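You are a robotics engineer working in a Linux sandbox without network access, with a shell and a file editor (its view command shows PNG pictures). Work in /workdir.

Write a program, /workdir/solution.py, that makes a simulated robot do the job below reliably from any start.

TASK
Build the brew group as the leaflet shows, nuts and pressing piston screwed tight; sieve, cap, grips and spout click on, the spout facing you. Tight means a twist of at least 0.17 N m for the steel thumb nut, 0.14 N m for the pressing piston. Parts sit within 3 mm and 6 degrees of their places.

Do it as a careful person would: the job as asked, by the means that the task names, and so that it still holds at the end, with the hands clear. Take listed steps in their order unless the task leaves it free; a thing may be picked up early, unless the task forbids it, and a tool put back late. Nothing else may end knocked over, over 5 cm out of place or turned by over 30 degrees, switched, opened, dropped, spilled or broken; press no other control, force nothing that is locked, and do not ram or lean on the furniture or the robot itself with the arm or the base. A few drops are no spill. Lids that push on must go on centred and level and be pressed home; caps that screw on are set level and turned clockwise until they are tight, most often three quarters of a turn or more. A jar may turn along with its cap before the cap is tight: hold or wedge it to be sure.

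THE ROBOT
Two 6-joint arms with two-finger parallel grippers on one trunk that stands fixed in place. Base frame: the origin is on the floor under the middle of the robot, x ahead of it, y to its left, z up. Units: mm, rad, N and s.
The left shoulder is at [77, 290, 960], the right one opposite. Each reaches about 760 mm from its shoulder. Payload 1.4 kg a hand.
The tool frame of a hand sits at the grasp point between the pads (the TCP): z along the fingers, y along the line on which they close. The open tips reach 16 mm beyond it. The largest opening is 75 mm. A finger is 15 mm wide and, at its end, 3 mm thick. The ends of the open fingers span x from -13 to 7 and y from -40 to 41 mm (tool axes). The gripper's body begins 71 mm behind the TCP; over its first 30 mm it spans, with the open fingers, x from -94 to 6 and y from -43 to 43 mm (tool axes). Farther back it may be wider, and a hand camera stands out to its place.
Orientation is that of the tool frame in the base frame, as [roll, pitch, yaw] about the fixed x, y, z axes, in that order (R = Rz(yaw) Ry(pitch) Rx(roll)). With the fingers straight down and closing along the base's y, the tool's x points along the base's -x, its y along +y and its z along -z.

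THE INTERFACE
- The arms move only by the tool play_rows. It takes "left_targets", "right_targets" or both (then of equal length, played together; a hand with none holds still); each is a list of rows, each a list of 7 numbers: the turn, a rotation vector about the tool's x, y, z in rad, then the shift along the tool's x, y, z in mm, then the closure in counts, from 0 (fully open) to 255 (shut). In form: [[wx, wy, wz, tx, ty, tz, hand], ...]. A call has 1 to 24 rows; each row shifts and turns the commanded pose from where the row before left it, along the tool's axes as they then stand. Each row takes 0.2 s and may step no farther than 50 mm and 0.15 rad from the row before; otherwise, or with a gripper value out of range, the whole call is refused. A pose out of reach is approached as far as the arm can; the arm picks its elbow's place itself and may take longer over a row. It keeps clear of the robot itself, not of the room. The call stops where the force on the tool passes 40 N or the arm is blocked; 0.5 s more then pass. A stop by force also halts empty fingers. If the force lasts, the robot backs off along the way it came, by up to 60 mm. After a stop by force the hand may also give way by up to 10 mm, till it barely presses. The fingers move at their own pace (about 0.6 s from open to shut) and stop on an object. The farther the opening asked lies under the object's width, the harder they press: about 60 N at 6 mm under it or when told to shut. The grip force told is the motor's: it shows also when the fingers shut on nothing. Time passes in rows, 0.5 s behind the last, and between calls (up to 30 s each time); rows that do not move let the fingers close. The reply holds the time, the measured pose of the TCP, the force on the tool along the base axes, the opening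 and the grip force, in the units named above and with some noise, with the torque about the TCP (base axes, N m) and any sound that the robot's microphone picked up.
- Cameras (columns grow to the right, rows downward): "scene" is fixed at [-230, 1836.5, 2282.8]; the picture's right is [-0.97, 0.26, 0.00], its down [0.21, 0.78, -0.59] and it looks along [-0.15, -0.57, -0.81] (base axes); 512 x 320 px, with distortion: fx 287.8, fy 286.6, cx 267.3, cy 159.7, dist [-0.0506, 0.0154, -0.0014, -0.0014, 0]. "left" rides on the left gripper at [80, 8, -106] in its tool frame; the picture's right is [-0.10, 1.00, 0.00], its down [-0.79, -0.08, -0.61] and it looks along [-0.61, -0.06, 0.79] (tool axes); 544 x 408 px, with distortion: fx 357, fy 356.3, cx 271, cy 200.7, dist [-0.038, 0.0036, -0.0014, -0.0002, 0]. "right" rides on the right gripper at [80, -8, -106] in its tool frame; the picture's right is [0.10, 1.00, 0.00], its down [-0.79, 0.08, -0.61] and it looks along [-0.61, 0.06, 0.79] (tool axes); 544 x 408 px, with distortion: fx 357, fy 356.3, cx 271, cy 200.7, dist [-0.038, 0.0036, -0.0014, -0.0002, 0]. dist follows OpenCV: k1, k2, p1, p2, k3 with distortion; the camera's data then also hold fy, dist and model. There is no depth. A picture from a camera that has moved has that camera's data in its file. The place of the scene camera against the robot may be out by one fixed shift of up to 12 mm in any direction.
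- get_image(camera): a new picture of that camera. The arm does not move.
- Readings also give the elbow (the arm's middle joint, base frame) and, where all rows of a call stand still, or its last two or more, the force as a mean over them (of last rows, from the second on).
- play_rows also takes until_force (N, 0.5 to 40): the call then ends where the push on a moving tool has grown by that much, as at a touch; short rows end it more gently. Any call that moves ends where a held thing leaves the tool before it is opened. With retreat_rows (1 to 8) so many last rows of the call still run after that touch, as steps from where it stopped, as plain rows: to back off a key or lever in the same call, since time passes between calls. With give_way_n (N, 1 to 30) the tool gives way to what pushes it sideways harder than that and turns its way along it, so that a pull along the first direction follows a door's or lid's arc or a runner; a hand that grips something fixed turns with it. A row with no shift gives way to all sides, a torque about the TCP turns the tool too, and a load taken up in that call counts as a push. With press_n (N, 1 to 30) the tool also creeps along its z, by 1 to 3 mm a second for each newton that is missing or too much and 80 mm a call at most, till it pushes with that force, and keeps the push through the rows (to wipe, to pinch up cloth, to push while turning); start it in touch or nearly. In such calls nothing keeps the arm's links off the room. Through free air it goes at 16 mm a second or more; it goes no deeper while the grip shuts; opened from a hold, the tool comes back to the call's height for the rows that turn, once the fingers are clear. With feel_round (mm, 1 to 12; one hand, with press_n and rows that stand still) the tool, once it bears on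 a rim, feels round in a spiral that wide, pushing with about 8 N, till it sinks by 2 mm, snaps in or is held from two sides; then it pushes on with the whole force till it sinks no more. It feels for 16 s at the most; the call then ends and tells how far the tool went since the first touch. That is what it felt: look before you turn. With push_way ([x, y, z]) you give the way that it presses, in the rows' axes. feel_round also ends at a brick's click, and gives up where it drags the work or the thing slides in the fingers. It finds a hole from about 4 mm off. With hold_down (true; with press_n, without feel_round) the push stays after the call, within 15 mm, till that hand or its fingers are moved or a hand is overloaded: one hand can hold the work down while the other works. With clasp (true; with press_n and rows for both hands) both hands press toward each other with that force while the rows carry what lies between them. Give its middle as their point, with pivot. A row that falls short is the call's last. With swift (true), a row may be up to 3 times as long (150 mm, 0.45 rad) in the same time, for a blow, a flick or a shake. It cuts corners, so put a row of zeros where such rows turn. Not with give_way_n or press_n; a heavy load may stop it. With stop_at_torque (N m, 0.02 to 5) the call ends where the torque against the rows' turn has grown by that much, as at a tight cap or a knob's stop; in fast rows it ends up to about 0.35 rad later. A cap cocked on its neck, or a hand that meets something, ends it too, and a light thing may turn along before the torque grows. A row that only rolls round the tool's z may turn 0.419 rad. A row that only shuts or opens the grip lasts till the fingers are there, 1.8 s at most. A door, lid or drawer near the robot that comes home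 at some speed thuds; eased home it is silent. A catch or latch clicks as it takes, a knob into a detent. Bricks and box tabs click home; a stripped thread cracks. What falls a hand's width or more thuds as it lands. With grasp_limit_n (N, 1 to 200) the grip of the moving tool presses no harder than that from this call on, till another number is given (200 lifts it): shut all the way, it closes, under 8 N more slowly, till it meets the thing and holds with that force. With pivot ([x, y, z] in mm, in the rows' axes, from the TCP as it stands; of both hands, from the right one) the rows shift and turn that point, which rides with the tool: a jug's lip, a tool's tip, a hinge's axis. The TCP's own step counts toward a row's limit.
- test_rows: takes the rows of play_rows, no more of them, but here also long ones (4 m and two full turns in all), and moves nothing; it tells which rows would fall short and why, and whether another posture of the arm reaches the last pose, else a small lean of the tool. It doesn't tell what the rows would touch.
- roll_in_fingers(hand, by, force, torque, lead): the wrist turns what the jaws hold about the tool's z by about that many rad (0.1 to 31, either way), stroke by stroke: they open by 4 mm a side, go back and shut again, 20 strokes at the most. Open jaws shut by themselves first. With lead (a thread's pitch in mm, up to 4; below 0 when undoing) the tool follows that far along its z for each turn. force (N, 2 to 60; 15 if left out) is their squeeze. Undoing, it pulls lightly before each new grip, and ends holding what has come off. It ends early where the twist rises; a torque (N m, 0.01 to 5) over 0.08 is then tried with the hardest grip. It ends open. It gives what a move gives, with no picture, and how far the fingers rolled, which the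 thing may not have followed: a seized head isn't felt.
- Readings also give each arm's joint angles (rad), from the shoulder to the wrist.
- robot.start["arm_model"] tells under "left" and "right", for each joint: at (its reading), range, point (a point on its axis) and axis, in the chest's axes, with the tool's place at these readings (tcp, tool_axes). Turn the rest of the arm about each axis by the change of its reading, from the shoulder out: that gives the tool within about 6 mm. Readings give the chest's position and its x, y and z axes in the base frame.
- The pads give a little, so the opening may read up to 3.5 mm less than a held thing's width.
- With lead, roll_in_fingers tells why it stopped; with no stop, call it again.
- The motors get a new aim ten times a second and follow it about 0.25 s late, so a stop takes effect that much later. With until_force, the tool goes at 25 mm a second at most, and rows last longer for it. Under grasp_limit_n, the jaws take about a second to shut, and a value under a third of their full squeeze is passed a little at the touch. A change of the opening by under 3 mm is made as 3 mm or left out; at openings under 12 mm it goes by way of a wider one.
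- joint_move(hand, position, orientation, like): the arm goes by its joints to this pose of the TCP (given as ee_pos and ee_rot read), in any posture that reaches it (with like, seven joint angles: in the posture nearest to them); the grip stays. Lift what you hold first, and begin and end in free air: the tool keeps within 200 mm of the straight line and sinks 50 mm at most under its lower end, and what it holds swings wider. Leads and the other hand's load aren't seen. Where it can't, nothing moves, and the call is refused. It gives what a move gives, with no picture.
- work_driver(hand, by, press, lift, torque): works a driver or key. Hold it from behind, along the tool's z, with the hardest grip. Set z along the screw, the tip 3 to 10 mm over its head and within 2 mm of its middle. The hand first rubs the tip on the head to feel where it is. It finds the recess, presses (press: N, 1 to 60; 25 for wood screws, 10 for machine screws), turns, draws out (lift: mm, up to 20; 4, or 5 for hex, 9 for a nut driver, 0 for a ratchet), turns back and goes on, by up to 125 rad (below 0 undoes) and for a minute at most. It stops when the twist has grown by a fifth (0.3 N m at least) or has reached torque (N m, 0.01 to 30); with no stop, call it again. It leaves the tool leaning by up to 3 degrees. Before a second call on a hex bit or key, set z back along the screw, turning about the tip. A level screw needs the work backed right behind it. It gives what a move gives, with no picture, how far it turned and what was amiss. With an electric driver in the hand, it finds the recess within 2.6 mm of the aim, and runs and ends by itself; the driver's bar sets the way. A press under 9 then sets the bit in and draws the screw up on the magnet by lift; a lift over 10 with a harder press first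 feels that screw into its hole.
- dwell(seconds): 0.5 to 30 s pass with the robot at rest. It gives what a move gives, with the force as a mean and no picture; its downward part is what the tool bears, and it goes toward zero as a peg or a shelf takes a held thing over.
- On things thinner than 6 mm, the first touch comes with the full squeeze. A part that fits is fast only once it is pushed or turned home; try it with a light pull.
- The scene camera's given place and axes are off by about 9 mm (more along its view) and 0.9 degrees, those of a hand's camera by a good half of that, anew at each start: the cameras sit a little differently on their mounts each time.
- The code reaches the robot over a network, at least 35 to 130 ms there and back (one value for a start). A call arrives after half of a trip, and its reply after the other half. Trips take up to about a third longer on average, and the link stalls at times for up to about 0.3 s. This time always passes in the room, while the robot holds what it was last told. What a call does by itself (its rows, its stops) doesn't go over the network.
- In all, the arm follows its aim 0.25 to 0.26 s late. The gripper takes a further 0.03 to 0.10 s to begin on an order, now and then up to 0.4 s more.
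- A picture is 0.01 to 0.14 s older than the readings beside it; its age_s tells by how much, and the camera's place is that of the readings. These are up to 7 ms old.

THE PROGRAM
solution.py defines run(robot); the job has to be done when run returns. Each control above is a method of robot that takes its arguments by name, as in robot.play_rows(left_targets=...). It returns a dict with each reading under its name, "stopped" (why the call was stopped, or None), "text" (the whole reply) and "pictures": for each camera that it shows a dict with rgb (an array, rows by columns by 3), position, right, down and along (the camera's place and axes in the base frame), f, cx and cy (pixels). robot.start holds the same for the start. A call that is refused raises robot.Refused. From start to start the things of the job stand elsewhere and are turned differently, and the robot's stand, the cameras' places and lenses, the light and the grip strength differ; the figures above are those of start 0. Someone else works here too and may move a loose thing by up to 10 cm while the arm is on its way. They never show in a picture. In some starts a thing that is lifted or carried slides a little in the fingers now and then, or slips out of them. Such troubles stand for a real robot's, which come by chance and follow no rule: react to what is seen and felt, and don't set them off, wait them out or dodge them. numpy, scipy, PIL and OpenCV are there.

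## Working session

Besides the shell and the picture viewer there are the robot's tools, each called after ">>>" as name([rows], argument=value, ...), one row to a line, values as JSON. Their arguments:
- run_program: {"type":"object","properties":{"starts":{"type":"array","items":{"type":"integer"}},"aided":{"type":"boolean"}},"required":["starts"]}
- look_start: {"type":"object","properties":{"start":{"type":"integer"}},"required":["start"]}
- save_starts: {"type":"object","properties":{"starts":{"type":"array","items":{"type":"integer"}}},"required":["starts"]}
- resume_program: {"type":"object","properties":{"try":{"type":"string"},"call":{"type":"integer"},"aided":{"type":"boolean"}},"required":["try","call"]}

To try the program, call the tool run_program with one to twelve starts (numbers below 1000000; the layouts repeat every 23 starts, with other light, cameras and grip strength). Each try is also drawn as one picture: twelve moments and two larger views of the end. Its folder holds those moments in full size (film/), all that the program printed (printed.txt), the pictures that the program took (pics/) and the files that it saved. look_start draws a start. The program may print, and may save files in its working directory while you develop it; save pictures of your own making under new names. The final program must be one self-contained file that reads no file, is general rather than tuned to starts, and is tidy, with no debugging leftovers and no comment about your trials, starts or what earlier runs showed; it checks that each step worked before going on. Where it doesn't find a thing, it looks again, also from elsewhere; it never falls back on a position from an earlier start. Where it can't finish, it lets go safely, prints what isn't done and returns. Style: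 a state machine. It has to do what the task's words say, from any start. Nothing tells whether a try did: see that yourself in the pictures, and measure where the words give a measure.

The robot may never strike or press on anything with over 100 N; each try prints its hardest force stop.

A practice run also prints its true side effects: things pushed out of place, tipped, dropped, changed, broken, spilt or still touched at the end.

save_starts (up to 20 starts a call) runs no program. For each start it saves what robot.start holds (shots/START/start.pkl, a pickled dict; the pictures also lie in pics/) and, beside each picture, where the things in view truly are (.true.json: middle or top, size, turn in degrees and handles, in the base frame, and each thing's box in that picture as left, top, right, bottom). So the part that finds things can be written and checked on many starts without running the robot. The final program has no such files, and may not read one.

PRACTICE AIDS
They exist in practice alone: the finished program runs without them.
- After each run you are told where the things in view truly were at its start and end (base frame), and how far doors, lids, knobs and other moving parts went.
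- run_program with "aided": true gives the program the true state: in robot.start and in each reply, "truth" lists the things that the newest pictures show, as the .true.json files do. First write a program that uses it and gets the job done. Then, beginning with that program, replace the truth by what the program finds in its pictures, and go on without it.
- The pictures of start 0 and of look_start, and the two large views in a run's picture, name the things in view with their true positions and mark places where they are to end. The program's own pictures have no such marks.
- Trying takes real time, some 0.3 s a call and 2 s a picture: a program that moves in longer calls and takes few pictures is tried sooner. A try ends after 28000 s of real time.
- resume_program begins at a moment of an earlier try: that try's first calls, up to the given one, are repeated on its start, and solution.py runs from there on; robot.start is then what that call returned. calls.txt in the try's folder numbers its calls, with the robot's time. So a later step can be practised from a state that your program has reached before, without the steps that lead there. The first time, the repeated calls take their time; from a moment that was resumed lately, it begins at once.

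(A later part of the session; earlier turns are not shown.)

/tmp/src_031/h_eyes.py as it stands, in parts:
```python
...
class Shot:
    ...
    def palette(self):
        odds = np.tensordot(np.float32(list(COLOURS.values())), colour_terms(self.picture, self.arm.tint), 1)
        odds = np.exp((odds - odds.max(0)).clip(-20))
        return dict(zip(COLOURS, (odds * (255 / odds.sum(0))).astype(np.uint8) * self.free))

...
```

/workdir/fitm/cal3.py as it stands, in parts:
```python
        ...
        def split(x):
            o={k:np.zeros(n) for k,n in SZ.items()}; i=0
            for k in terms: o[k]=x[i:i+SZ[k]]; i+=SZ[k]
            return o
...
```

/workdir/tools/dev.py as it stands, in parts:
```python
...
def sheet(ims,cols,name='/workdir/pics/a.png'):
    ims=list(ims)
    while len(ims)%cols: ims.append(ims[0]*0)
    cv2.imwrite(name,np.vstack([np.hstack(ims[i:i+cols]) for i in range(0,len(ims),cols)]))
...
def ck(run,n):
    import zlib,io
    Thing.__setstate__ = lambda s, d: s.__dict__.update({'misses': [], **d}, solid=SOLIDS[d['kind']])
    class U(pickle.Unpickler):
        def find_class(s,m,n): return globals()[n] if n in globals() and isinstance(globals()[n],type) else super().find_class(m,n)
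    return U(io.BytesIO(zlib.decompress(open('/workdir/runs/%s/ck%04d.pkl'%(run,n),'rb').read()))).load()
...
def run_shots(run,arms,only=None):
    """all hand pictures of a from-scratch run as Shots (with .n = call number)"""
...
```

```bash
cd /workdir && cat tools/dev.py; cat tools/raw.py; cat fitm/plan2.py; cat tools/devrun.py; ls runs | tail -12; ls runs/031_start76 | grep -v '^ck\|^v0' ; ls runs/031_start76/pics | head -100 | tr '\n' ' '; df -h /workdir | tail -1
```

```text
"""dev helpers: loads src/*.py into one namespace"""
import os
os.environ.setdefault('OMP_NUM_THREADS','1'); os.environ.setdefault('OPENBLAS_NUM_THREADS','1')
import glob,pickle,json,time,sys
for _f in sorted(glob.glob('/workdir/src/*.py')): exec(compile(open(_f).read(),_f,'exec'))
np.set_printoptions(suppress=True,linewidth=170,precision=2)
def camT(d): return pose(d['position'],Rotation.from_matrix(np.c_[d['right'],d['down'],d['along']]).as_matrix())
def toolT(s,h): return pose(s[h+'_ee_pos'],Rotation.from_euler('xyz',s[h+'_ee_rot']).as_matrix())
def overlay(view,sc=2,crop=None,items=None,gamma=0.7,pad=25,size=None,text=None):
    im=(255*(view.picture.rgb[...,::-1]/255.)**gamma).astype(np.uint8); P=[]
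    for it in (items if items is not None else [i for i in view.shown if i.weight]):
        e=view.edges(it,3000)
        if len(e[0]): P.append((view.traced(it,e)[1],e[3]))
    x0,y0,x1,y1=0,0,544,408
    if crop is not None:
        c=view.picture.project(apply(inv(chained(view.camera))@chained(crop.links),crop.solid.extremes)).clip(0,[544,408])
        m=(c.min(0)+c.max(0))/2; r=int(max(np.ptp(c,axis=0))/2+pad); x0,y0=int(m[0]-r),int(m[1]-r); x1,y1=x0+2*r,y0+2*r
        im=cv2.copyMakeBorder(im,400,400,400,400,0)[y0+400:y1+400,x0+400:x1+400]
        if size: sc=size/(2*r)
    im=cv2.resize(im,(round((x1-x0)*sc),round((y1-y0)*sc)),interpolation=cv2.INTER_CUBIC)
    for px,rim in P:
        for p,r in zip(((px-[x0,y0]+0.5)*sc).astype(int),rim):
            if 0<=p[0]<im.shape[1] and 0<=p[1]<im.shape[0]: im[p[1]:p[1]+1+(sc>2.5),p[0]:p[0]+1+(sc>2.5)]=(0,255,0) if r else (255,0,255)
    im=im[::-1,::-1].copy()
    if text: cv2.putText(im,text,(3,13),0,0.45,(0,0,0),3); cv2.putText(im,text,(3,13),0,0.45,(0,255,255),1)
    return im
def sheet(ims,cols,name='/workdir/pics/a.png'):
    ims=list(ims)
    while len(ims)%cols: ims.append(ims[0]*0)
    cv2.imwrite(name,np.vstack([np.hstack(ims[i:i+cols]) for i in range(0,len(ims),cols)]))
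def load(run):
    _,pics,start=pickle.load(open(f'/workdir/runs/{run}/log.pkl','rb')); truth={}
    for r in [start]+pics:
        for t in r['truth']: truth.setdefault(t['name'],{})[tuple(t['centre'])]=t
    return pics,start,{k:list(v.values()) for k,v in truth.items()}
def truthT(t): return shift(*t['centre'][:2],t['foot_top_z'][0])@turn(Z,t['yaw']*DEG)
def coarse(view,link,reach=48,rolls=(-6,-4,-2,0,2,4,6),step=3):
    """turn the camera link so that the edges match"""
    best=None; T0=link.T.copy(); E=[(it,view.edges(it,150)) for it in view.shown if it.weight]
    for r in rolls:
        link.T=T0@turn(Z,r*DEG)
        tr=[view.traced(it,e) for it,e in E if len(e[0])]
        if not tr: link.T=T0; return 0
        px=np.concatenate([t[1] for t in tr]); n=np.concatenate([t[2] for t in tr])
        s,sc=view.best_shift(px,n,reach,step)
        if best is None or sc>best[0]:
            a,b=view.picture.rays([px.mean(0),px.mean(0)+s]); best=sc,link.T@pose(R=swing(b,a))
    link.T=best[1]; return best[0]
def fit_params(build,P,free,views,items,rounds=(3,2,2,1.5,1.5,1.5),psig=1.0):
    """joint fit of shape parameters and links; items: Shown objects that use build(P)"""
    for reach in rounds:
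        S=build(P)
        for it in items: it.solid=S
        Sp=[build({**P,k:P[k]+0.01}) for k in free]
        links={id(l):l for v in views for it in v.shown if it.weight for l in v.camera+it.links if l.information is not None}
        slots={k:slice(6*i,6*i+6) for i,k in enumerate(links)}; n=6*len(links); N=n+len(free)
        H=np.zeros((N,N)); g=np.zeros(N); H[n:,n:]=np.eye(len(free))/psig**2*5; tot=[]
        for k,l in links.items(): H[slots[k],slots[k]]+=l.information; g[slots[k]]+=l.information@offset(l.T,l.prior)
        for v in views:
            for it in v.shown:
                if not it.weight: continue
                e=v.edges(it,2000)
                if len(e[0])<5: continue
                pts,px,nm=v.traced(it,e); miss,clear=v.picture.nearest_edges(px,nm,reach)
                flat=nm*v.picture.f/pts[:,2:]; C=chained(v.camera)
                pulls=np.c_[flat,-(flat*pts[:,:2]).sum(1)/pts[:,2]]@C[:3,:3].T; J=np.zeros((len(miss),N))
                for sg,ch in ((1,it.links),(-1,v.camera)):
                    for l,c in chain_columns(ch,apply(C,pts),pulls): J[:,slots[id(l)]]+=sg*c
                w=it.weight*clear**2/(1+(miss/(0.4*reach))**2)
                if any(it is i for i in items):
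                    T=chained(it.links); eye=apply(inv(T),C[:3,3])
                    for k,s in enumerate(Sp):
                        allp=np.concatenate([s.creases[:,0]]+[pc.outline(rows,eye)[0] for pc,rows in s.flanks])
                        d,i=cKDTree(allp).query(e[0]); dp=(allp[i]-e[0])*(d<0.05)[:,None]/0.01
                        J[:,n+k]=((dp@T[:3,:3].T)*pulls).sum(1)
                    tot.append((np.sum(w*miss**2),w.sum()))
                u=np.flatnonzero(abs(J).sum(0)); Ju=J[:,u]; H[np.ix_(u,u)]+=(Ju.T*w)@Ju; g[u]+=(Ju.T*w)@miss
        d=np.linalg.solve(H,g)
        for k,l in links.items(): l.T=nudge(l.T,d[slots[k]])
        for k,name in enumerate(free): P[name]+=d[n+k]
    sd=np.sqrt(np.diag(np.linalg.inv(H)))[n:]; tot=np.sum(tot,0)
    print('rms %.2f'%np.sqrt(tot[0]/tot[1]),', '.join(f'{k}={P[k]:.2f}'+('?' if s>0.2 else '') for k,s in zip(free,sd)))
    S=build(P)
    for it in items: it.solid=S
    return P
KIND={'brew group base':'base','coffee sieve':'sieve','brew cylinder':'cylinder','long spring':'spring','steel thumb nut':'thumb nut','valve plunger':'plunger','valve cap':'cap','coffee spout':'spout','release grip':'grip','brew group parts board':'parts board','brew group fittings board':'fittings board'}
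def load_survey(run):
    L=pickle.load(open(f'/workdir/runs/{run}/S.pkl','rb')); st=pickle.load(open('/workdir/shots/0/start.pkl','rb'))
    arms={h:Arm(h,st) for h in HANDS}; shots=[]; truth={}
    for r in L:
        d=dict(r['pic']); d['rgb']=cv2.imdecode(d['rgb'],1); s=Shot(Picture(d),arms[r['hand']]); s.bent,s.width,s.tag=r['bent'],r['width'],r['tag']; shots.append(s)
        for t in r['truth'] or []: truth[KIND.get(t['name'],t['name']),tuple(np.round(np.array(t['centre'])/4))]=t
    return list(arms.values()),shots,[(k[0],t) for k,t in truth.items()]
def calibrated(st):
    arms,shots,truth=load_survey(f'014_start{st}' if st<10 else f'015_start{st}'); A,B=pickle.load(open(f'/workdir/fitm/S{st}.pkl','rb'))
    for a,(e,m,t) in zip(arms,A): a.calibrate(e); a.mount,a.tint=m,t
    for s in shots: s.locate()
    return arms,[s for s in shots if s.tag=='s'],truth,[Thing(k,T) for k,T in zip(('parts board','fittings board','base'),B)]
def truth_thing(k,t):
    return Thing(k,standing(*t['centre'],t['yaw']*DEG)@turn(X,np.pi/2*(k=='locking pin'))@pose(-SOLIDS[k].middle))
def why(space,tool,width):
    """which things are close to the hand"""
    a=space.arm; q=a.rough_joints(tool); c,r=a.balls(q); o={}
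    for (s,p),n in zip(a.shapes(width),('f+','f-','palm','cam')):
        o[n+':floor']=space.height(apply(tool@p,s.extremes)); o[n+':holder']=space.gap(s,tool@p,space.bench.holders)
        for t in space.bench.things: o[n+':'+t.kind[:6]+str(id(t))[-3:-1]]=space.gap(s,tool@p,t.cloud)
    o['trunk']=min((p.distance(c[7:])-r[7:]).min()-5 for p in TRUNK); o['wrist']=(space.tree.query(c[5:12])[0]-r[5:12]).min()-5; o['leeway']=leeway(q)*100
    return {k:round(v) for k,v in o.items() if v<6}
def ck(run,n):
    import zlib,io
    Thing.__setstate__ = lambda s, d: s.__dict__.update({'misses': [], **d}, solid=SOLIDS[d['kind']])
    class U(pickle.Unpickler):
        def find_class(s,m,n): return globals()[n] if n in globals() and isinstance(globals()[n],type) else super().find_class(m,n)
    return U(io.BytesIO(zlib.decompress(open('/workdir/runs/%s/ck%04d.pkl'%(run,n),'rb').read()))).load()
def motion(run):
    f=open(f'/workdir/runs/{run}/motion.pkl','rb'); L=[]
    while True:
        try: L.append(pickle.load(f))
        except EOFError: return L
def run_shots(run,arms,only=None):
    """all hand pictures of a from-scratch run as Shots (with .n = call number)"""
    calls=[int(l.split()[0]) for l in open(f'/workdir/runs/{run}/calls.txt') if 'get_image' in l]
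    files=[f for f in sorted(glob.glob(f'/workdir/runs/{run}/pics/*_[lr]*.png'),key=lambda f:int(f.split('/')[-1].split('_')[0])) if '/000_' not in f]
    st=pickle.load(open('/workdir/shots/0/start.pkl','rb')); A={h:Arm(h,st) for h in HANDS}; L=motion(run); k=0; shots=[]
    for n,f in zip(calls[-len(files):],files):
        while k<len(L) and L[k][0]<n:
            _,h,q0,a0,aims,q1=L[k][:6]; a=A[h]; a.q=q0; s=SIDE[h]
            a.note({h+'_joint angles':[-s*q1[0],q1[1],0,q1[2],q1[3],s*q1[4]+np.pi/2,s*q1[5]],h+'_ee_pos':forward(h,q1)[:3,3],h+'_gripper_width':L[k][10] if len(L[k])>10 else 14},list(aims)); k+=1
        if only and n not in only: continue
        h=f.split('_')[-1][:-4]; d=json.load(open(f[:-3]+'json')); d['rgb']=cv2.imread(f)[...,::-1]
        s=Shot(Picture(d),A[h]); s.q,s.slack,s.aim=A[h].q,A[h].slack,A[h].aim; s.arm=arms[HANDS.index(h)]; s.n=n; s.locate(); shots.append(s)
    return shots
def offline_worker(run):
    """a Worker whose survey() gives the recorded survey pictures of a run"""
    class R: start=pickle.load(open('/workdir/shots/0/start.pkl','rb'))
    w=Worker(R); shots=run_shots(run,w.arms)[:18]; w.survey=lambda: shots; w.body.rest=w.body.follow=lambda *a,**k: None
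    return w,shots
def _arm_state(s,d):
    s.__dict__.update(d)
    if 'stretched' not in d: s.stretched=s.rough_joints(forward(s.hand,FULL_REACH))[2]
Arm.__setstate__=_arm_state
import sys,cv2,glob,numpy as np
ims=[]
for a in sys.argv[1:]:
    if ':' in a: run,a=a.split(':')
    f=min(glob.glob(f'/workdir/runs/{run}/pics/*_[lr]*.png'),key=lambda f:abs(int(f.split('/')[-1].split('_')[0])-int(a)))
    im=(255*(cv2.imread(f)[::-1,::-1]/255.)**.75).astype(np.uint8).copy(); cv2.putText(im,f.split('/')[-1],(3,13),0,.45,(0,0,255),1); ims.append(im)
c=min(3,len(ims)) if len(ims)!=4 else 2
while len(ims)%c: ims.append(ims[0]*0)
cv2.imwrite('/workdir/pics/a.png',np.vstack([np.hstack(ims[i:i+c]) for i in range(0,len(ims),c)]))
import sys; exec(open('/workdir/tools/devrun.py').read())
SC=pickle.load(open('/workdir/fitm/scenes.pkl','rb'))
def scene(st):
    d=SC[st]; arms=[]
    for h,e,m in d['arms']:
        a=Arm.__new__(Arm); a.hand,a.mount,a.held,a.width,a.slack=h,m,None,75,np.zeros(6); a.calibrate(e); a.q=parking(a); arms.append(a)
    b=Bench.__new__(Bench); b.__dict__.update(d['maps']); b.boards=[Thing(*t) for t in d['boards']]; b.things=[Thing(*t) for t in d['things']]
    b.holders=np.concatenate([apply(x.T,HOLDERS[x.kind].cloud) for x in b.boards]); b.near_edge=np.median(PLAN[(b.room[:,abs(PLAN[0,:,1])<100]>0).argmax(0),0,0])
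    w=Worker.__new__(Worker); w.arms,w.bench,w.base,w.built=arms,b,b.things[0],{}
    j=Job.__new__(Job); j.worker,j.steps,j.state=w,list(STEPS),'fetch'; return j
def d(m):
    if m is None: return 'NONE'
    return f"{m.cost:.1f}{m.arm.hand[0]} p{angle_between(m.pick[:3,2],-Z)/DEG:.0f}/{angle_between((m.goal@m.grasp.T)[:3,2],-Z)/DEG:.0f} w{m.grasp.width:.0f}+{m.opening-m.grasp.width:.0f}"
def land(th,goal,bench):
    up=goal[2,:3]
    c=[u for r in rests(th.kind) for u in alike(th.kind,r)[:,2,:3]] if th.kind in NOT_ROUND else [(r@S_)[2,:3]*f for r in rests(th.kind) for S_ in symmetries(th.kind,360) for f in ([[1,1,1],[1,-1,-1]] if th.kind in EITHER_WAY_UP else [1])]
    u=max(c,key=lambda u:u@up); mid=apply(goal,th.solid.middle); th.T=pose(mid,swing(goal[:3,:3]@u,Z))@pose(-mid)@goal; th.T=shift(z=(bench.ground(th.cloud)-th.cloud[:,2]).max())@th.T
def plan(j,th): return j.handling(th).next_move()
def clear(j,st):
    w=j.worker; j.state='clear_way'
    for th in w.loose:
        c=th.cloud
        if (j.lane(c)<np.where(w.bench.ground(c)>TABLE,0,145)).any():
            t0=time.time(); m=j.handling(th).detour(j.lane(PLAN)>190+th.solid.radius); o=f'{st} cw {th.kind[:7]} {th.middle[:2].round()} L{lean_of(th.kind,th.T)/DEG:.0f} {d(m)}'
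            if m: land(th,m.goal,w.bench)
            if __name__=='__main__': print(o,f'>L{lean_of(th.kind,th.T)/DEG:.0f} {time.time()-t0:.0f}s')
    j.state='fetch'; w.move_build(j.stand(j.steps[0]))
def solve(j,th,most=5):
    o=f'{th.kind[:7]} {th.middle[:2].round().astype(int).tolist()} L{lean_of(th.kind,th.T)/DEG:.0f}:'; t0=time.time()
    for n in range(most):
        m,direct=plan(j,th); o+=' '+d(m)
        if m is None or direct: break
        land(th,m.goal,j.worker.bench); o+=f'>L{lean_of(th.kind,th.T)/DEG:.0f}'
    return direct,n,m,o+f' {time.time()-t0:.0f}s'+('' if direct else ' FAIL')
def advance(j,th):
    w=j.worker; st=j.steps.pop(0)
    if th is None: th=Thing(st.kind,None); w.bench.things.append(th)
    th.T=w.base.T@st.seat; w.built[th]=st
    if j.steps: w.move_build(j.stand(j.steps[0]))
def upto(st,kind):
    j=scene(st); w=j.worker; clear(j,st)
    while j.steps[0].kind!=kind: advance(j,next((t for t in w.loose if t.kind==j.steps[0].kind),None))
    return j,[t for t in w.loose if t.kind==kind]
if __name__=='__main__':
  for st in map(int,sys.argv[1:]):
    j=scene(st); w=j.worker; clear(j,st)
    while j.steps:
        th=min((t for t in w.loose if t.kind==j.steps[0].kind),key=lambda t:np.linalg.norm(t.middle-w.base.middle),default=None)
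        if th is None: print(st,'missing',j.steps[0].kind)
        else:
            ok,n,m,o=solve(j,th)
            if not ok or n or m.cost>3: print(st,o,flush=True)
        advance(j,th)
import os
os.environ['OMP_NUM_THREADS']='1'; os.environ['OPENBLAS_NUM_THREADS']='1'
exec(open('/workdir/tools/dev.py').read())
cv2.setNumThreads(1)
030_start37
030_start53
030_start57
031_start20
031_start21
031_start22
031_start35
031_start65
031_start69
031_start72
031_start76
031_start80
calls.txt
film
film.png
motion.pkl
out.txt
pics
printed.txt
solution.py
v1004.jpg
v1006.jpg
v1019.jpg
v1021.jpg
v1033.jpg
v1035.jpg
v1049.jpg
v1051.jpg
v1064.jpg
v1066.jpg
v1078.jpg
v1080.jpg
v1092.jpg
v1094.jpg
v1107.jpg
v1109.jpg
v1121.jpg
v1123.jpg
v1136.jpg
v1138.jpg
000_left.json 000_left.png 000_right.json 000_right.png 000_scene.json 000_scene.png 007_left.json 007_left.png 010_left.json 010_left.png 012_left.json 012_left.png 015_left.json 015_left.png 018_left.json 018_left.png 020_left.json 020_left.png 022_left.json 022_left.png 025_left.json 025_left.png 027_left.json 027_left.png 031_right.json 031_right.png 034_right.json 034_right.png 036_right.json 036_right.png 039_right.json 039_right.png 041_right.json 041_right.png 044_right.json 044_right.png 046_right.json 046_right.png 048_right.json 048_right.png 051_right.json 051_right.png 055_left.json 055_left.png 057_left.json 057_left.png 060_left.json 060_left.png 062_left.json 062_left.png 065_left.json 065_left.png 069_right.json 069_right.png 071_right.json 071_right.png 074_right.json 074_right.png 076_right.json 076_right.png 079_right.json 079_right.png 085_right.json 085_right.png 087_right.json 087_right.png 091_left.json 091_left.png 1014_left.json 1014_left.png 1016_left.json 1016_left.png 1020_right.json 1020_right.png 1022_right.json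 1022_right.png 1036_right.json 1036_right.png 1038_right.json 1038_right.png 1040_right.json 1040_right.png 104_left.json 104_left.png 1053_right.json 1053_right.png 1055_right.json 1055_right.png 1057_right.json 1057_right.png 1067_right.json 1067_right.png 1069_right.json 1069_right.png 1071_right.json 1071_right.png 1082_right.json 1082_right.png 1084_right.json 1084_right.png /dev/vda        252G   18G   64G  22% /
```

```bash
cd /workdir && cat src/d_vision.py; cat fitm/mock.py
```

```text
# ---------------------------------------------------------------- fitting solids to pictures

class Link:
    """One pose in a chain of poses. With a spread (six sigmas along its own axes, or a covariance) a fit may move it."""

    def __init__(self, T, spread=None):
        self.T, self.prior, self.information = T.copy(), T.copy(), None
        if spread is not None:
            spread = np.asarray(spread, float)
            self.information = np.diag(spread ** -2) if spread.ndim == 1 else inv(spread)
        self.covariance = None


def sigmas(length, degrees):
    return np.r_[np.broadcast_to(length, 3), np.broadcast_to(degrees, 3) * DEG]


def chained(links):
    T = np.eye(4)
    for link in links:
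        T = T @ link.T
    return T


def doubled(normals):
    return np.c_[normals[:, 0] ** 2 - normals[:, 1] ** 2, 2 * normals[:, 0] * normals[:, 1]]


class Picture:
    """A camera's picture with its lens."""

    def __init__(self, data):
        self.rgb = np.ascontiguousarray(data["rgb"])
        self.height, self.width = self.rgb.shape[:2]
        self.f = np.array([data["f"], data.get("fy", data["f"])])
        self.centre = np.array([data["cx"], data["cy"]])
        self.dist = np.array(data.get("dist", np.zeros(5)), float)
        self.smooth = cv2.GaussianBlur(self.rgb.astype(np.float32), (0, 0), 0.6)
        self.fields = {}

    def project(self, points):
        k1, k2, p1, p2, _ = self.dist
        x, y = np.moveaxis((points[..., :2] / points[..., 2:].clip(5)).clip(-1.6, 1.6), -1, 0)
        r = x * x + y * y
        gain = 1 + r * (k1 + r * k2)
        return np.stack([x * gain + 2 * p1 * x * y + p2 * (r + 2 * x * x),
                         y * gain + 2 * p2 * x * y + p1 * (r + 2 * y * y)], -1) * self.f + self.centre

    def rays(self, pixels):
        rays = np.c_[(np.reshape(pixels, (-1, 2)) - self.centre) / self.f, np.ones(np.size(pixels) // 2)]
        for _ in range(3):
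            rays[:, :2] += (np.reshape(pixels, (-1, 2)) - self.project(100 * rays)) / self.f
        return rays

    def inside(self, pixels, margin=3):
        return ((pixels > margin) & (pixels < [self.width - 1 - margin, self.height - 1 - margin])).all(-1)

    def sample(self, pixels, image=None):
        grid = np.asarray(pixels, np.float32).reshape(len(pixels), -1, 2)
        image = self.smooth if image is None else image
        values = cv2.remap(image, grid, None, cv2.INTER_LINEAR, borderMode=cv2.BORDER_REPLICATE)
        return values.reshape(np.shape(pixels)[:-1] + image.shape[2:])

    def field(self, blur):
        """Edge strength as a vector at twice the edge's angle, so that crossing edges cancel."""
        if not self.fields:
            gx, gy = cv2.Sobel(self.smooth, -1, 1, 0) / 8, cv2.Sobel(self.smooth, -1, 0, 1) / 8
            mean = np.full((1, 3), 1 / 3)
            xx, yy, xy, level = [cv2.transform(a, mean) for a in (gx * gx, gy * gy, gx * gy, self.smooth)]
            peak = cv2.dilate(xx + yy, np.ones((3, 3))) + (1.5 + 0.025 * level) ** 2
            self.fields[0] = np.dstack([xx - yy, 2 * xy]) / peak[..., None]
        if blur not in self.fields:
            self.fields[blur] = cv2.GaussianBlur(self.fields[0], (0, 0), blur)
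        return self.fields[blur]

    def nearest_edges(self, pixels, normals, reach):
        """For each pixel, how far along its normal the likeliest edge lies, and how clear that edge is (0 to 1)."""
        steps = np.arange(-reach - 1.5, reach + 1.6, 0.5)
        line = pixels[:, None] + steps[:, None] * normals[:, None]
        aside = (normals[:, ::-1] * [1, -1])[:, None]
        left, middle, right = [self.sample(line + s * aside) for s in (-1, 0, 1)]
        profile = (left + middle + right) / 3
        across = ((profile[:, 2:] - profile[:, :-2]) ** 2).mean(2)
        lengthwise = ((left - right)[:, 1:-1] ** 2).mean(2) / 4
        slope = np.sqrt(across)
        noise = (1.2 + 0.02 * profile[:, 1:-1].mean(2)) ** 2
        clear = (across / (across + 5 * lengthwise + noise))[:, 1:-1]
        before, here, after = slope[:, :-2], slope[:, 1:-1], slope[:, 2:]
        steps = steps[2:-2]
        worth = ((here >= before) & (here > after)) * clear * np.sqrt(here) * np.exp(-(steps / reach) ** 2)
        best = (np.arange(len(pixels)), worth.argmax(1))
        fine = 0.25 * (before - after)[best] / ((before - 2 * here + after)[best] - 1e-6)
        return steps[best[1]] + fine.clip(-0.5, 0.5), clear[best] * (worth[best] > 0)


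class Shown:
    """A solid at the end of a chain of links. With no weight it only hides others."""

    def __init__(self, solid, links, weight=1.0):
        self.solid, self.links, self.weight = solid, links, weight


class View:
    """A picture, the chain of links to its camera, and what it shows."""

    def __init__(self, picture, camera, shown=()):
        self.picture, self.camera, self.shown = picture, camera, list(shown)

    def hidden(self, points, but=None):
        """Which points (base frame) lie behind one of the shown solids."""
        eye, hidden = chained(self.camera)[:3, 3], np.zeros(len(points), bool)
        for other in self.shown:
            if other is not but:
                back = inv(chained(other.links))
                hidden |= other.solid.hides(apply(back, points), apply(back, eye))
        return hidden

    def in_front_of(self, item):
        """The other solids that may hide some of an item, as mere screens."""
        line = np.linspace(apply(chained(item.links), item.solid.middle), chained(self.camera)[:3, 3], 30)
        return [Shown(other.solid, [Link(chained(other.links))], 0) for other in self.shown if other is not item
                and other.solid.distance(apply(inv(chained(other.links)), line)).min() < item.solid.radius + 10]

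    def edges(self, item, most=500):
        """The edge points of an item that this view sees, in the item's frame."""
        T = chained(item.links)
        to_camera = inv(chained(self.camera)) @ T
        edges = item.solid.edges(inv(to_camera)[:3, 3])
        ahead = apply(to_camera, edges[0])
        keep = np.flatnonzero((ahead[:, 2] > 20) & self.picture.inside(self.picture.project(ahead)))
        keep = keep[~self.hidden(apply(T, edges[0][keep] + 0.3 * edges[2][keep]), item)]
        if len(keep) > most:
            keep = keep[np.linspace(0, len(keep) - 1, most).astype(int)]
        return [column[keep] for column in edges]

    def traced(self, item, edges):
        """Where edge points fall: in the camera's frame, as pixels, and their outward normals in the picture."""
        to_camera = inv(chained(self.camera)) @ chained(item.links)
        points = apply(to_camera, edges[0])
        pixels = self.picture.project(points)
        along, out = [self.picture.project(points + 0.05 * way @ to_camera[:3, :3].T) - pixels for way in edges[1:3]]
        normals = unit(along[:, ::-1] * [1, -1])
        return points, pixels, normals * np.where((normals * out).sum(1) < 0, -1, 1)[:, None]

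    def best_shift(self, pixels, normals, reach, step=1):
        """The shift of a set of edge pixels that lays it best on the picture's edges, and its score."""
        span = np.arange(-(reach // step), reach // step + 1) * step
        shifts = np.stack(np.meshgrid(span, span), -1).reshape(-1, 2)
        field = self.picture.sample(shifts[:, None] + pixels, self.picture.field(0.8 * step))
        scores = field.reshape(len(shifts), -1) @ doubled(normals).ravel() / len(pixels)
        return shifts[scores.argmax()], float(scores.max())

    def support(self, item, outline_only=True):
        """The share of an item's edge points that lie on an edge of the picture, and how many are in view."""
        edges = self.edges(item)
        if outline_only:
            edges = [column[edges[3]] for column in edges]
        if len(edges[0]) < 5:
            return 0.0, 0
        _, pixels, normals = self.traced(item, edges)
        miss, clear = self.picture.nearest_edges(pixels, normals, 2)
        return float(np.mean(clear * np.exp(-(miss / 1.2) ** 2))), len(miss)


def chain_columns(links, points, pulls):
    """For each movable link of a chain, how its twist moves the points along their pulls."""
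    T = np.eye(4)
    for link in links:
        T = T @ link.T
        if link.information is not None:
            yield link, np.c_[pulls @ T[:3, :3], np.cross(points - T[:3, 3], pulls) @ T[:3, :3]]


def fit(views, reaches=(5, 3, 2, 1.5), most=400):
    """Moves the movable links until the edges of the shown solids lie on those of the pictures."""
    pairs = [(view, item) for view in views for item in view.shown if item.weight]
    links = {id(link): link for view, item in pairs for link in view.camera + item.links
             if link.information is not None}
    slots = {key: slice(6 * k, 6 * k + 6) for k, key in enumerate(links)}
    size, edges = 6 * len(links), {}
    for round_, reach in enumerate(reaches):
        rows, misses, weights = [np.zeros((0, size))], [[]], [[]]
        for k, (view, item) in enumerate(pairs):
            if round_ % 2 == 0:
                edges[k] = view.edges(item, most)
            if len(edges[k][0]) < 5:
                continue
            points, pixels, normals = view.traced(item, edges[k])
            miss, clear = view.picture.nearest_edges(pixels, normals, reach)
            flat = normals * view.picture.f / points[:, 2:]
            camera = chained(view.camera)
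            pulls = np.c_[flat, -(flat * points[:, :2]).sum(1) / points[:, 2]] @ camera[:3, :3].T
            J = np.zeros((len(miss), size))
            for sign, chain in ((1, item.links), (-1, view.camera)):
                for link, columns in chain_columns(chain, apply(camera, points), pulls):
                    J[:, slots[id(link)]] += sign * columns
            rows.append(J)
            misses.append(miss)
            weights.append(item.weight * clear ** 2 * np.where(edges[k][3], 1.0, 0.6))
        J, miss, weight = np.concatenate(rows), np.concatenate(misses), np.concatenate(weights)
        prior, pull = np.zeros((size, size)), np.zeros(size)
        for key, link in links.items():
            prior[slots[key], slots[key]] = link.information
            pull[slots[key]] = link.information @ offset(link.T, link.prior)
        step = np.zeros(size)
        for scale in (0.6, 0.4, 0.3):
            weighted = J.T * (weight / (1 + ((miss - J @ step) / (scale * reach)) ** 2))
            normal = weighted @ J + prior
            step = np.linalg.solve(normal, weighted @ miss + pull)
        for key, link in links.items():
            link.T = nudge(link.T, step[slots[key]])
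    covariance = inv(normal)
    for key, link in links.items():
        link.covariance = covariance[slots[key], slots[key]]


exec(open('/workdir/tools/devrun.py').read())
class Mock:
    class Refused(Exception): pass
    def __init__(s,w): s.w=w; s.q={a.hand:a.q.copy() for a in w.arms}; s.T={a.hand:forward(a.hand,a.aim) for a in w.arms}; s.width={a.hand:a.width for a in w.arms}; s.t=0; s.obj=10
    def reading(s):
        r=dict(text='',stopped=None,time=s.t)
        for h,q in s.q.items(): sd=SIDE[h]; r.update({h+'_joint angles':[-sd*q[0],q[1],0,q[2],q[3],sd*q[4]+np.pi/2,sd*q[5]],h+'_ee_pos':forward(h,q)[:3,3],h+'_gripper_width':s.width[h],h+'_contact_force':0,h+'_ft_torque':[0,0,0]})
        return r
    def play_rows(s,swift=False,grasp_limit_n=None,stop_at_torque=None,**kw):
        (k,rows),=kw.items(); h=k.split('_')[0]; a=s.w.body.arms[h]; assert len(rows)<=24
        for r in rows:
            assert np.linalg.norm(r[:3])<=.15*(3 if swift else 1) and np.linalg.norm(r[3:6])<=50*(3 if swift else 1)
            s.T[h]=nudge(s.T[h],np.r_[r[3:6],r[:3]]); aim=inverse(h,s.T[h])+RANDOM.normal(0,.0015,6); d,f=a.resistance(aim); e=aim+d-s.q[h]
            s.q[h]=np.where(abs(e)>1.15*f,aim+d-np.sign(e)*f,s.q[h]); s.t+=.2; s.width[h]=75*(1-r[6]/255) if r[6]<255 else s.obj-1.5
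        return s.reading()
    def joint_move(s,hand,position,orientation): s.T[hand]=pose(position,Rotation.from_euler('xyz',orientation).as_matrix()); return s.reading()
def mocked(run,n):
    job=ck(run,n); w=job.worker; m=Mock(w); w.body.robot=Counted(m); DEV.t0=time.time(); DEV.limit=1e9
    for a in w.arms: a.__dict__.setdefault('bias',np.zeros(6))
    w.bench.holders=np.concatenate([apply(b.T,HOLDERS[b.kind].cloud) for b in w.bench.boards])
    w.bench.near_edge=284
    w.body.snapped=False; job.visits,job.faults,job.seat,job.steps=collections.Counter(),[],None,list(STEPS)
    class S:
        def __init__(s,arm): s.arm=arm; s.camera=arm.tool@arm.mount; DEV.calls+=1; DEV.pics+=1
    w.body.look=S; w.measure=lambda shots,holder=None,free=None:({t:.6 for t in [w.base,*w.built]+([holder.held] if holder else [])},{a:np.eye(4) for a in w.arms})
    def last(arm,th): return .6,np.zeros(3)
    w.last_look=last; co=w.close_on
    def close(th,mv,tool): m.obj=mv.grasp.width; return co(th,mv,tool)
    w.close_on=close
    def insp(th):
        s=w.view_of(th,160+1.2*th.solid.radius,w.arms); w.view_of(th,160+1.2*th.solid.radius,w.arms,[s]); return True
    w.inspect=insp; w.search=lambda steps:None
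    def lab(): m.obj=8; w.view_of(w.base,270,[a for a in w.arms if not a.held])
    w.look_at_base=lab; sc=w.screw; pd=w.put_down
    def put(mv):
        th=mv.arm.held; pd(mv); up=mv.goal[2,:3]
        c=[u for r in rests(th.kind) for u in alike(th.kind,r)[:,2,:3]] if th.kind in NOT_ROUND else [(r@S_)[2,:3]*f for r in rests(th.kind) for S_ in symmetries(th.kind,360) for f in ([[1,1,1],[1,-1,-1]] if th.kind in EITHER_WAY_UP else [1])]
        u=max(c,key=lambda u:u@up); mid=apply(mv.goal,th.solid.middle); th.T=pose(mid,swing(mv.goal[:3,:3]@u,Z))@pose(-mid)@mv.goal; th.T=shift(z=(w.bench.ground(th.cloud)-th.cloud[:,2]).max())@th.T
    w.put_down=put
    def screw(th,st): sc(th,st); th.T=w.seat_of(st); return True
    w.screw=screw; DEV.peek=False; w.drag_force=0.1; db=w.drag_base
    def drag(g): w.drag_force=.3; db(g); w.move_build(g)
    w.drag_base=drag
    def push(*a): w.body.snapped=True; DEV.calls+=1
    mf=w.misfit; seen=collections.Counter()
    def misfit(th,shots):
        seen[th.kind]+=1
        if th.kind=="piston ring" and seen[th.kind]<4: th.T=th.T@turn(rot(Z*seen[th.kind]*1.6)@Y,.3); m.obj=1.5
        if th.kind=="spout" and seen[th.kind]>1: th.T=w.seat_of(w.built[th])@turn(Z,{2:.33,3:-.9,5:2.5}.get(seen[th.kind],0)); m.obj=16
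        return mf(th,shots)
    w.misfit=misfit
    w.body.push=push; mr=w.make_room
    def room(arm,tool):
        n=DEV.calls; mr(arm,tool)
        if DEV.calls>n: trace('ROOM',job.state,job.steps[0].kind)
    w.make_room=room; aa=w.aim_at
    def aim(th,d,arms,cams,el,points=None):
        a=aa(th,d,arms,cams,el,points); c=(a.tool@a.mount)[:3,3]-th.middle
        if job.state=='present': trace('VIEW',th.kind,round(np.linalg.norm(c)),round(angle_between(c,cams[0][:3,3]-th.middle)/DEG))
        return a
    w.aim_at=aim
    return job
trace_motion=lambda *a:None; true_in=lambda *a:''
def trace_state(job): trace('==',job.state,job.steps[0].kind if job.steps else '',f'cpu {time.process_time():.0f} pics {DEV.pics} t {DEV.time:.0f}')
if __name__=='__main__': mocked(sys.argv[1],int(sorted(glob.glob(f'/workdir/runs/{sys.argv[1]}/ck*'))[1][-8:-4])).run()
```

```bash
cd /workdir && grep -n "== \|misfit\|found" runs/031_start76/out.txt | sed -n 50,85p | cut -c1-150; cat > /tmp/pal.py <<'E'
exec(open('/workdir/tools/devrun.py').read())
run='031_start76'
j=ck(run,310); w=j.worker
calls=[int(l.split()[0]) for l in open(f'/workdir/runs/{run}/calls.txt') if 'get_image' in l]
sel=[c for c in calls if 305<c<312][:2]+[c for c in calls if 940<c<952][-1:]
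shots=run_shots(run,w.arms,sel)
cols=np.array([(200,255,200),(120,180,220),(255,255,255),(60,60,60),(0,200,0),(0,140,255),(30,60,120),(60,200,220),(255,0,0),(0,0,255)])
ims=[s.picture.rgb[::-1,::-1,::-1] for s in shots]+[(np.stack(list(s.palette.values()),-1)/255@cols).astype(np.uint8)[::-1,::-1] for s in shots]
sheet(ims,3)
E
python3 /tmp/pal.py
```

```text
65: 123 == place_base ejector piston cpu 57 wall 545 pics 35 t 305 rss 325
66: 125   found base 0.7 [455.0, 72.0, 810.0] yaw -85 lean 0 no truth
67: 125 == choose ejector piston cpu 58 wall 549 pics 36 t 307 rss 325
68: 125 == fetch ejector piston cpu 58 wall 549 pics 36 t 307 rss 325
69: 129   found ejector piston 0.65 [341.0, 270.0, 763.0] yaw -7 lean 0 no truth
77: 139 == present ejector piston cpu 60 wall 592 pics 39 t 337 rss 325
79: 144 == insert ejector piston cpu 61 wall 614 pics 41 t 347 rss 325
89: 151 == release ejector piston cpu 61 wall 644 pics 41 t 362 rss 325
90: 153 == check ejector piston cpu 61 wall 649 pics 41 t 365 rss 325
91: 155   misfit ejector piston 0.67 [-0.09, -0.4, -0.04, 0.13, -0.08, -0.32] 
92: 155 == done ejector piston cpu 62 wall 653 pics 43 t 365 rss 325
93: 155 == choose locking pin cpu 62 wall 654 pics 43 t 365 rss 325
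94: 155 == fetch locking pin cpu 62 wall 654 pics 43 t 365 rss 325
95: 161   found locking pin 0.76 [672.0, 256.0, 747.0] yaw -165 lean 90 no truth
103: 175 == fetch locking pin cpu 75 wall 733 pics 46 t 422 rss 325
104: 179   found locking pin 0.75 [343.0, 202.0, 746.0] yaw -139 lean 89 no truth
112: 189 == present locking pin cpu 76 wall 768 pics 49 t 449 rss 325
114: 194 == insert locking pin cpu 77 wall 788 pics 51 t 460 rss 325
124: 202 == release locking pin cpu 78 wall 821 pics 51 t 480 rss 325
125: 204 == check locking pin cpu 78 wall 825 pics 51 t 484 rss 325
126: 208   misfit locking pin 0.53 [0.3, 0.5, 0.2, 1.4, 0.3, -0.0] 
127: 208 == done locking pin cpu 79 wall 839 pics 53 t 493 rss 325
128: 208 == choose piston ring cpu 79 wall 839 pics 53 t 493 rss 325
129: 208 == clear_way piston ring cpu 79 wall 839 pics 53 t 493 rss 325
130: 208 == place_base piston ring cpu 80 wall 840 pics 53 t 493 rss 325
131: 211   found base 0.67 [455.0, 70.0, 810.0] yaw -85 lean 0 no truth
136: 221 == place_base piston ring cpu 82 wall 891 pics 54 t 530 rss 325
137: 223   found base 0.63 [423.0, 69.0, 810.0] yaw -102 lean 0 no truth
140: 231 == place_base piston ring cpu 85 wall 929 pics 55 t 556 rss 325
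141: 233   found base 0.67 [392.0, 89.0, 810.0] yaw -81 lean 0 no truth
146: 243 == place_base piston ring cpu 87 wall 971 pics 56 t 585 rss 325
147: 245   found base 0.64 [377.0, 83.0, 810.0] yaw -91 lean 0 no truth
148: 245 == choose piston ring cpu 88 wall 979 pics 57 t 590 rss 325
149: 245 == fetch piston ring cpu 88 wall 979 pics 57 t 590 rss 325
154: 253 == present piston ring cpu 91 wall 1011 pics 58 t 611 rss 325
157: 260 == insert piston ring cpu 92 wall 1044 pics 60 t 630 rss 325
```

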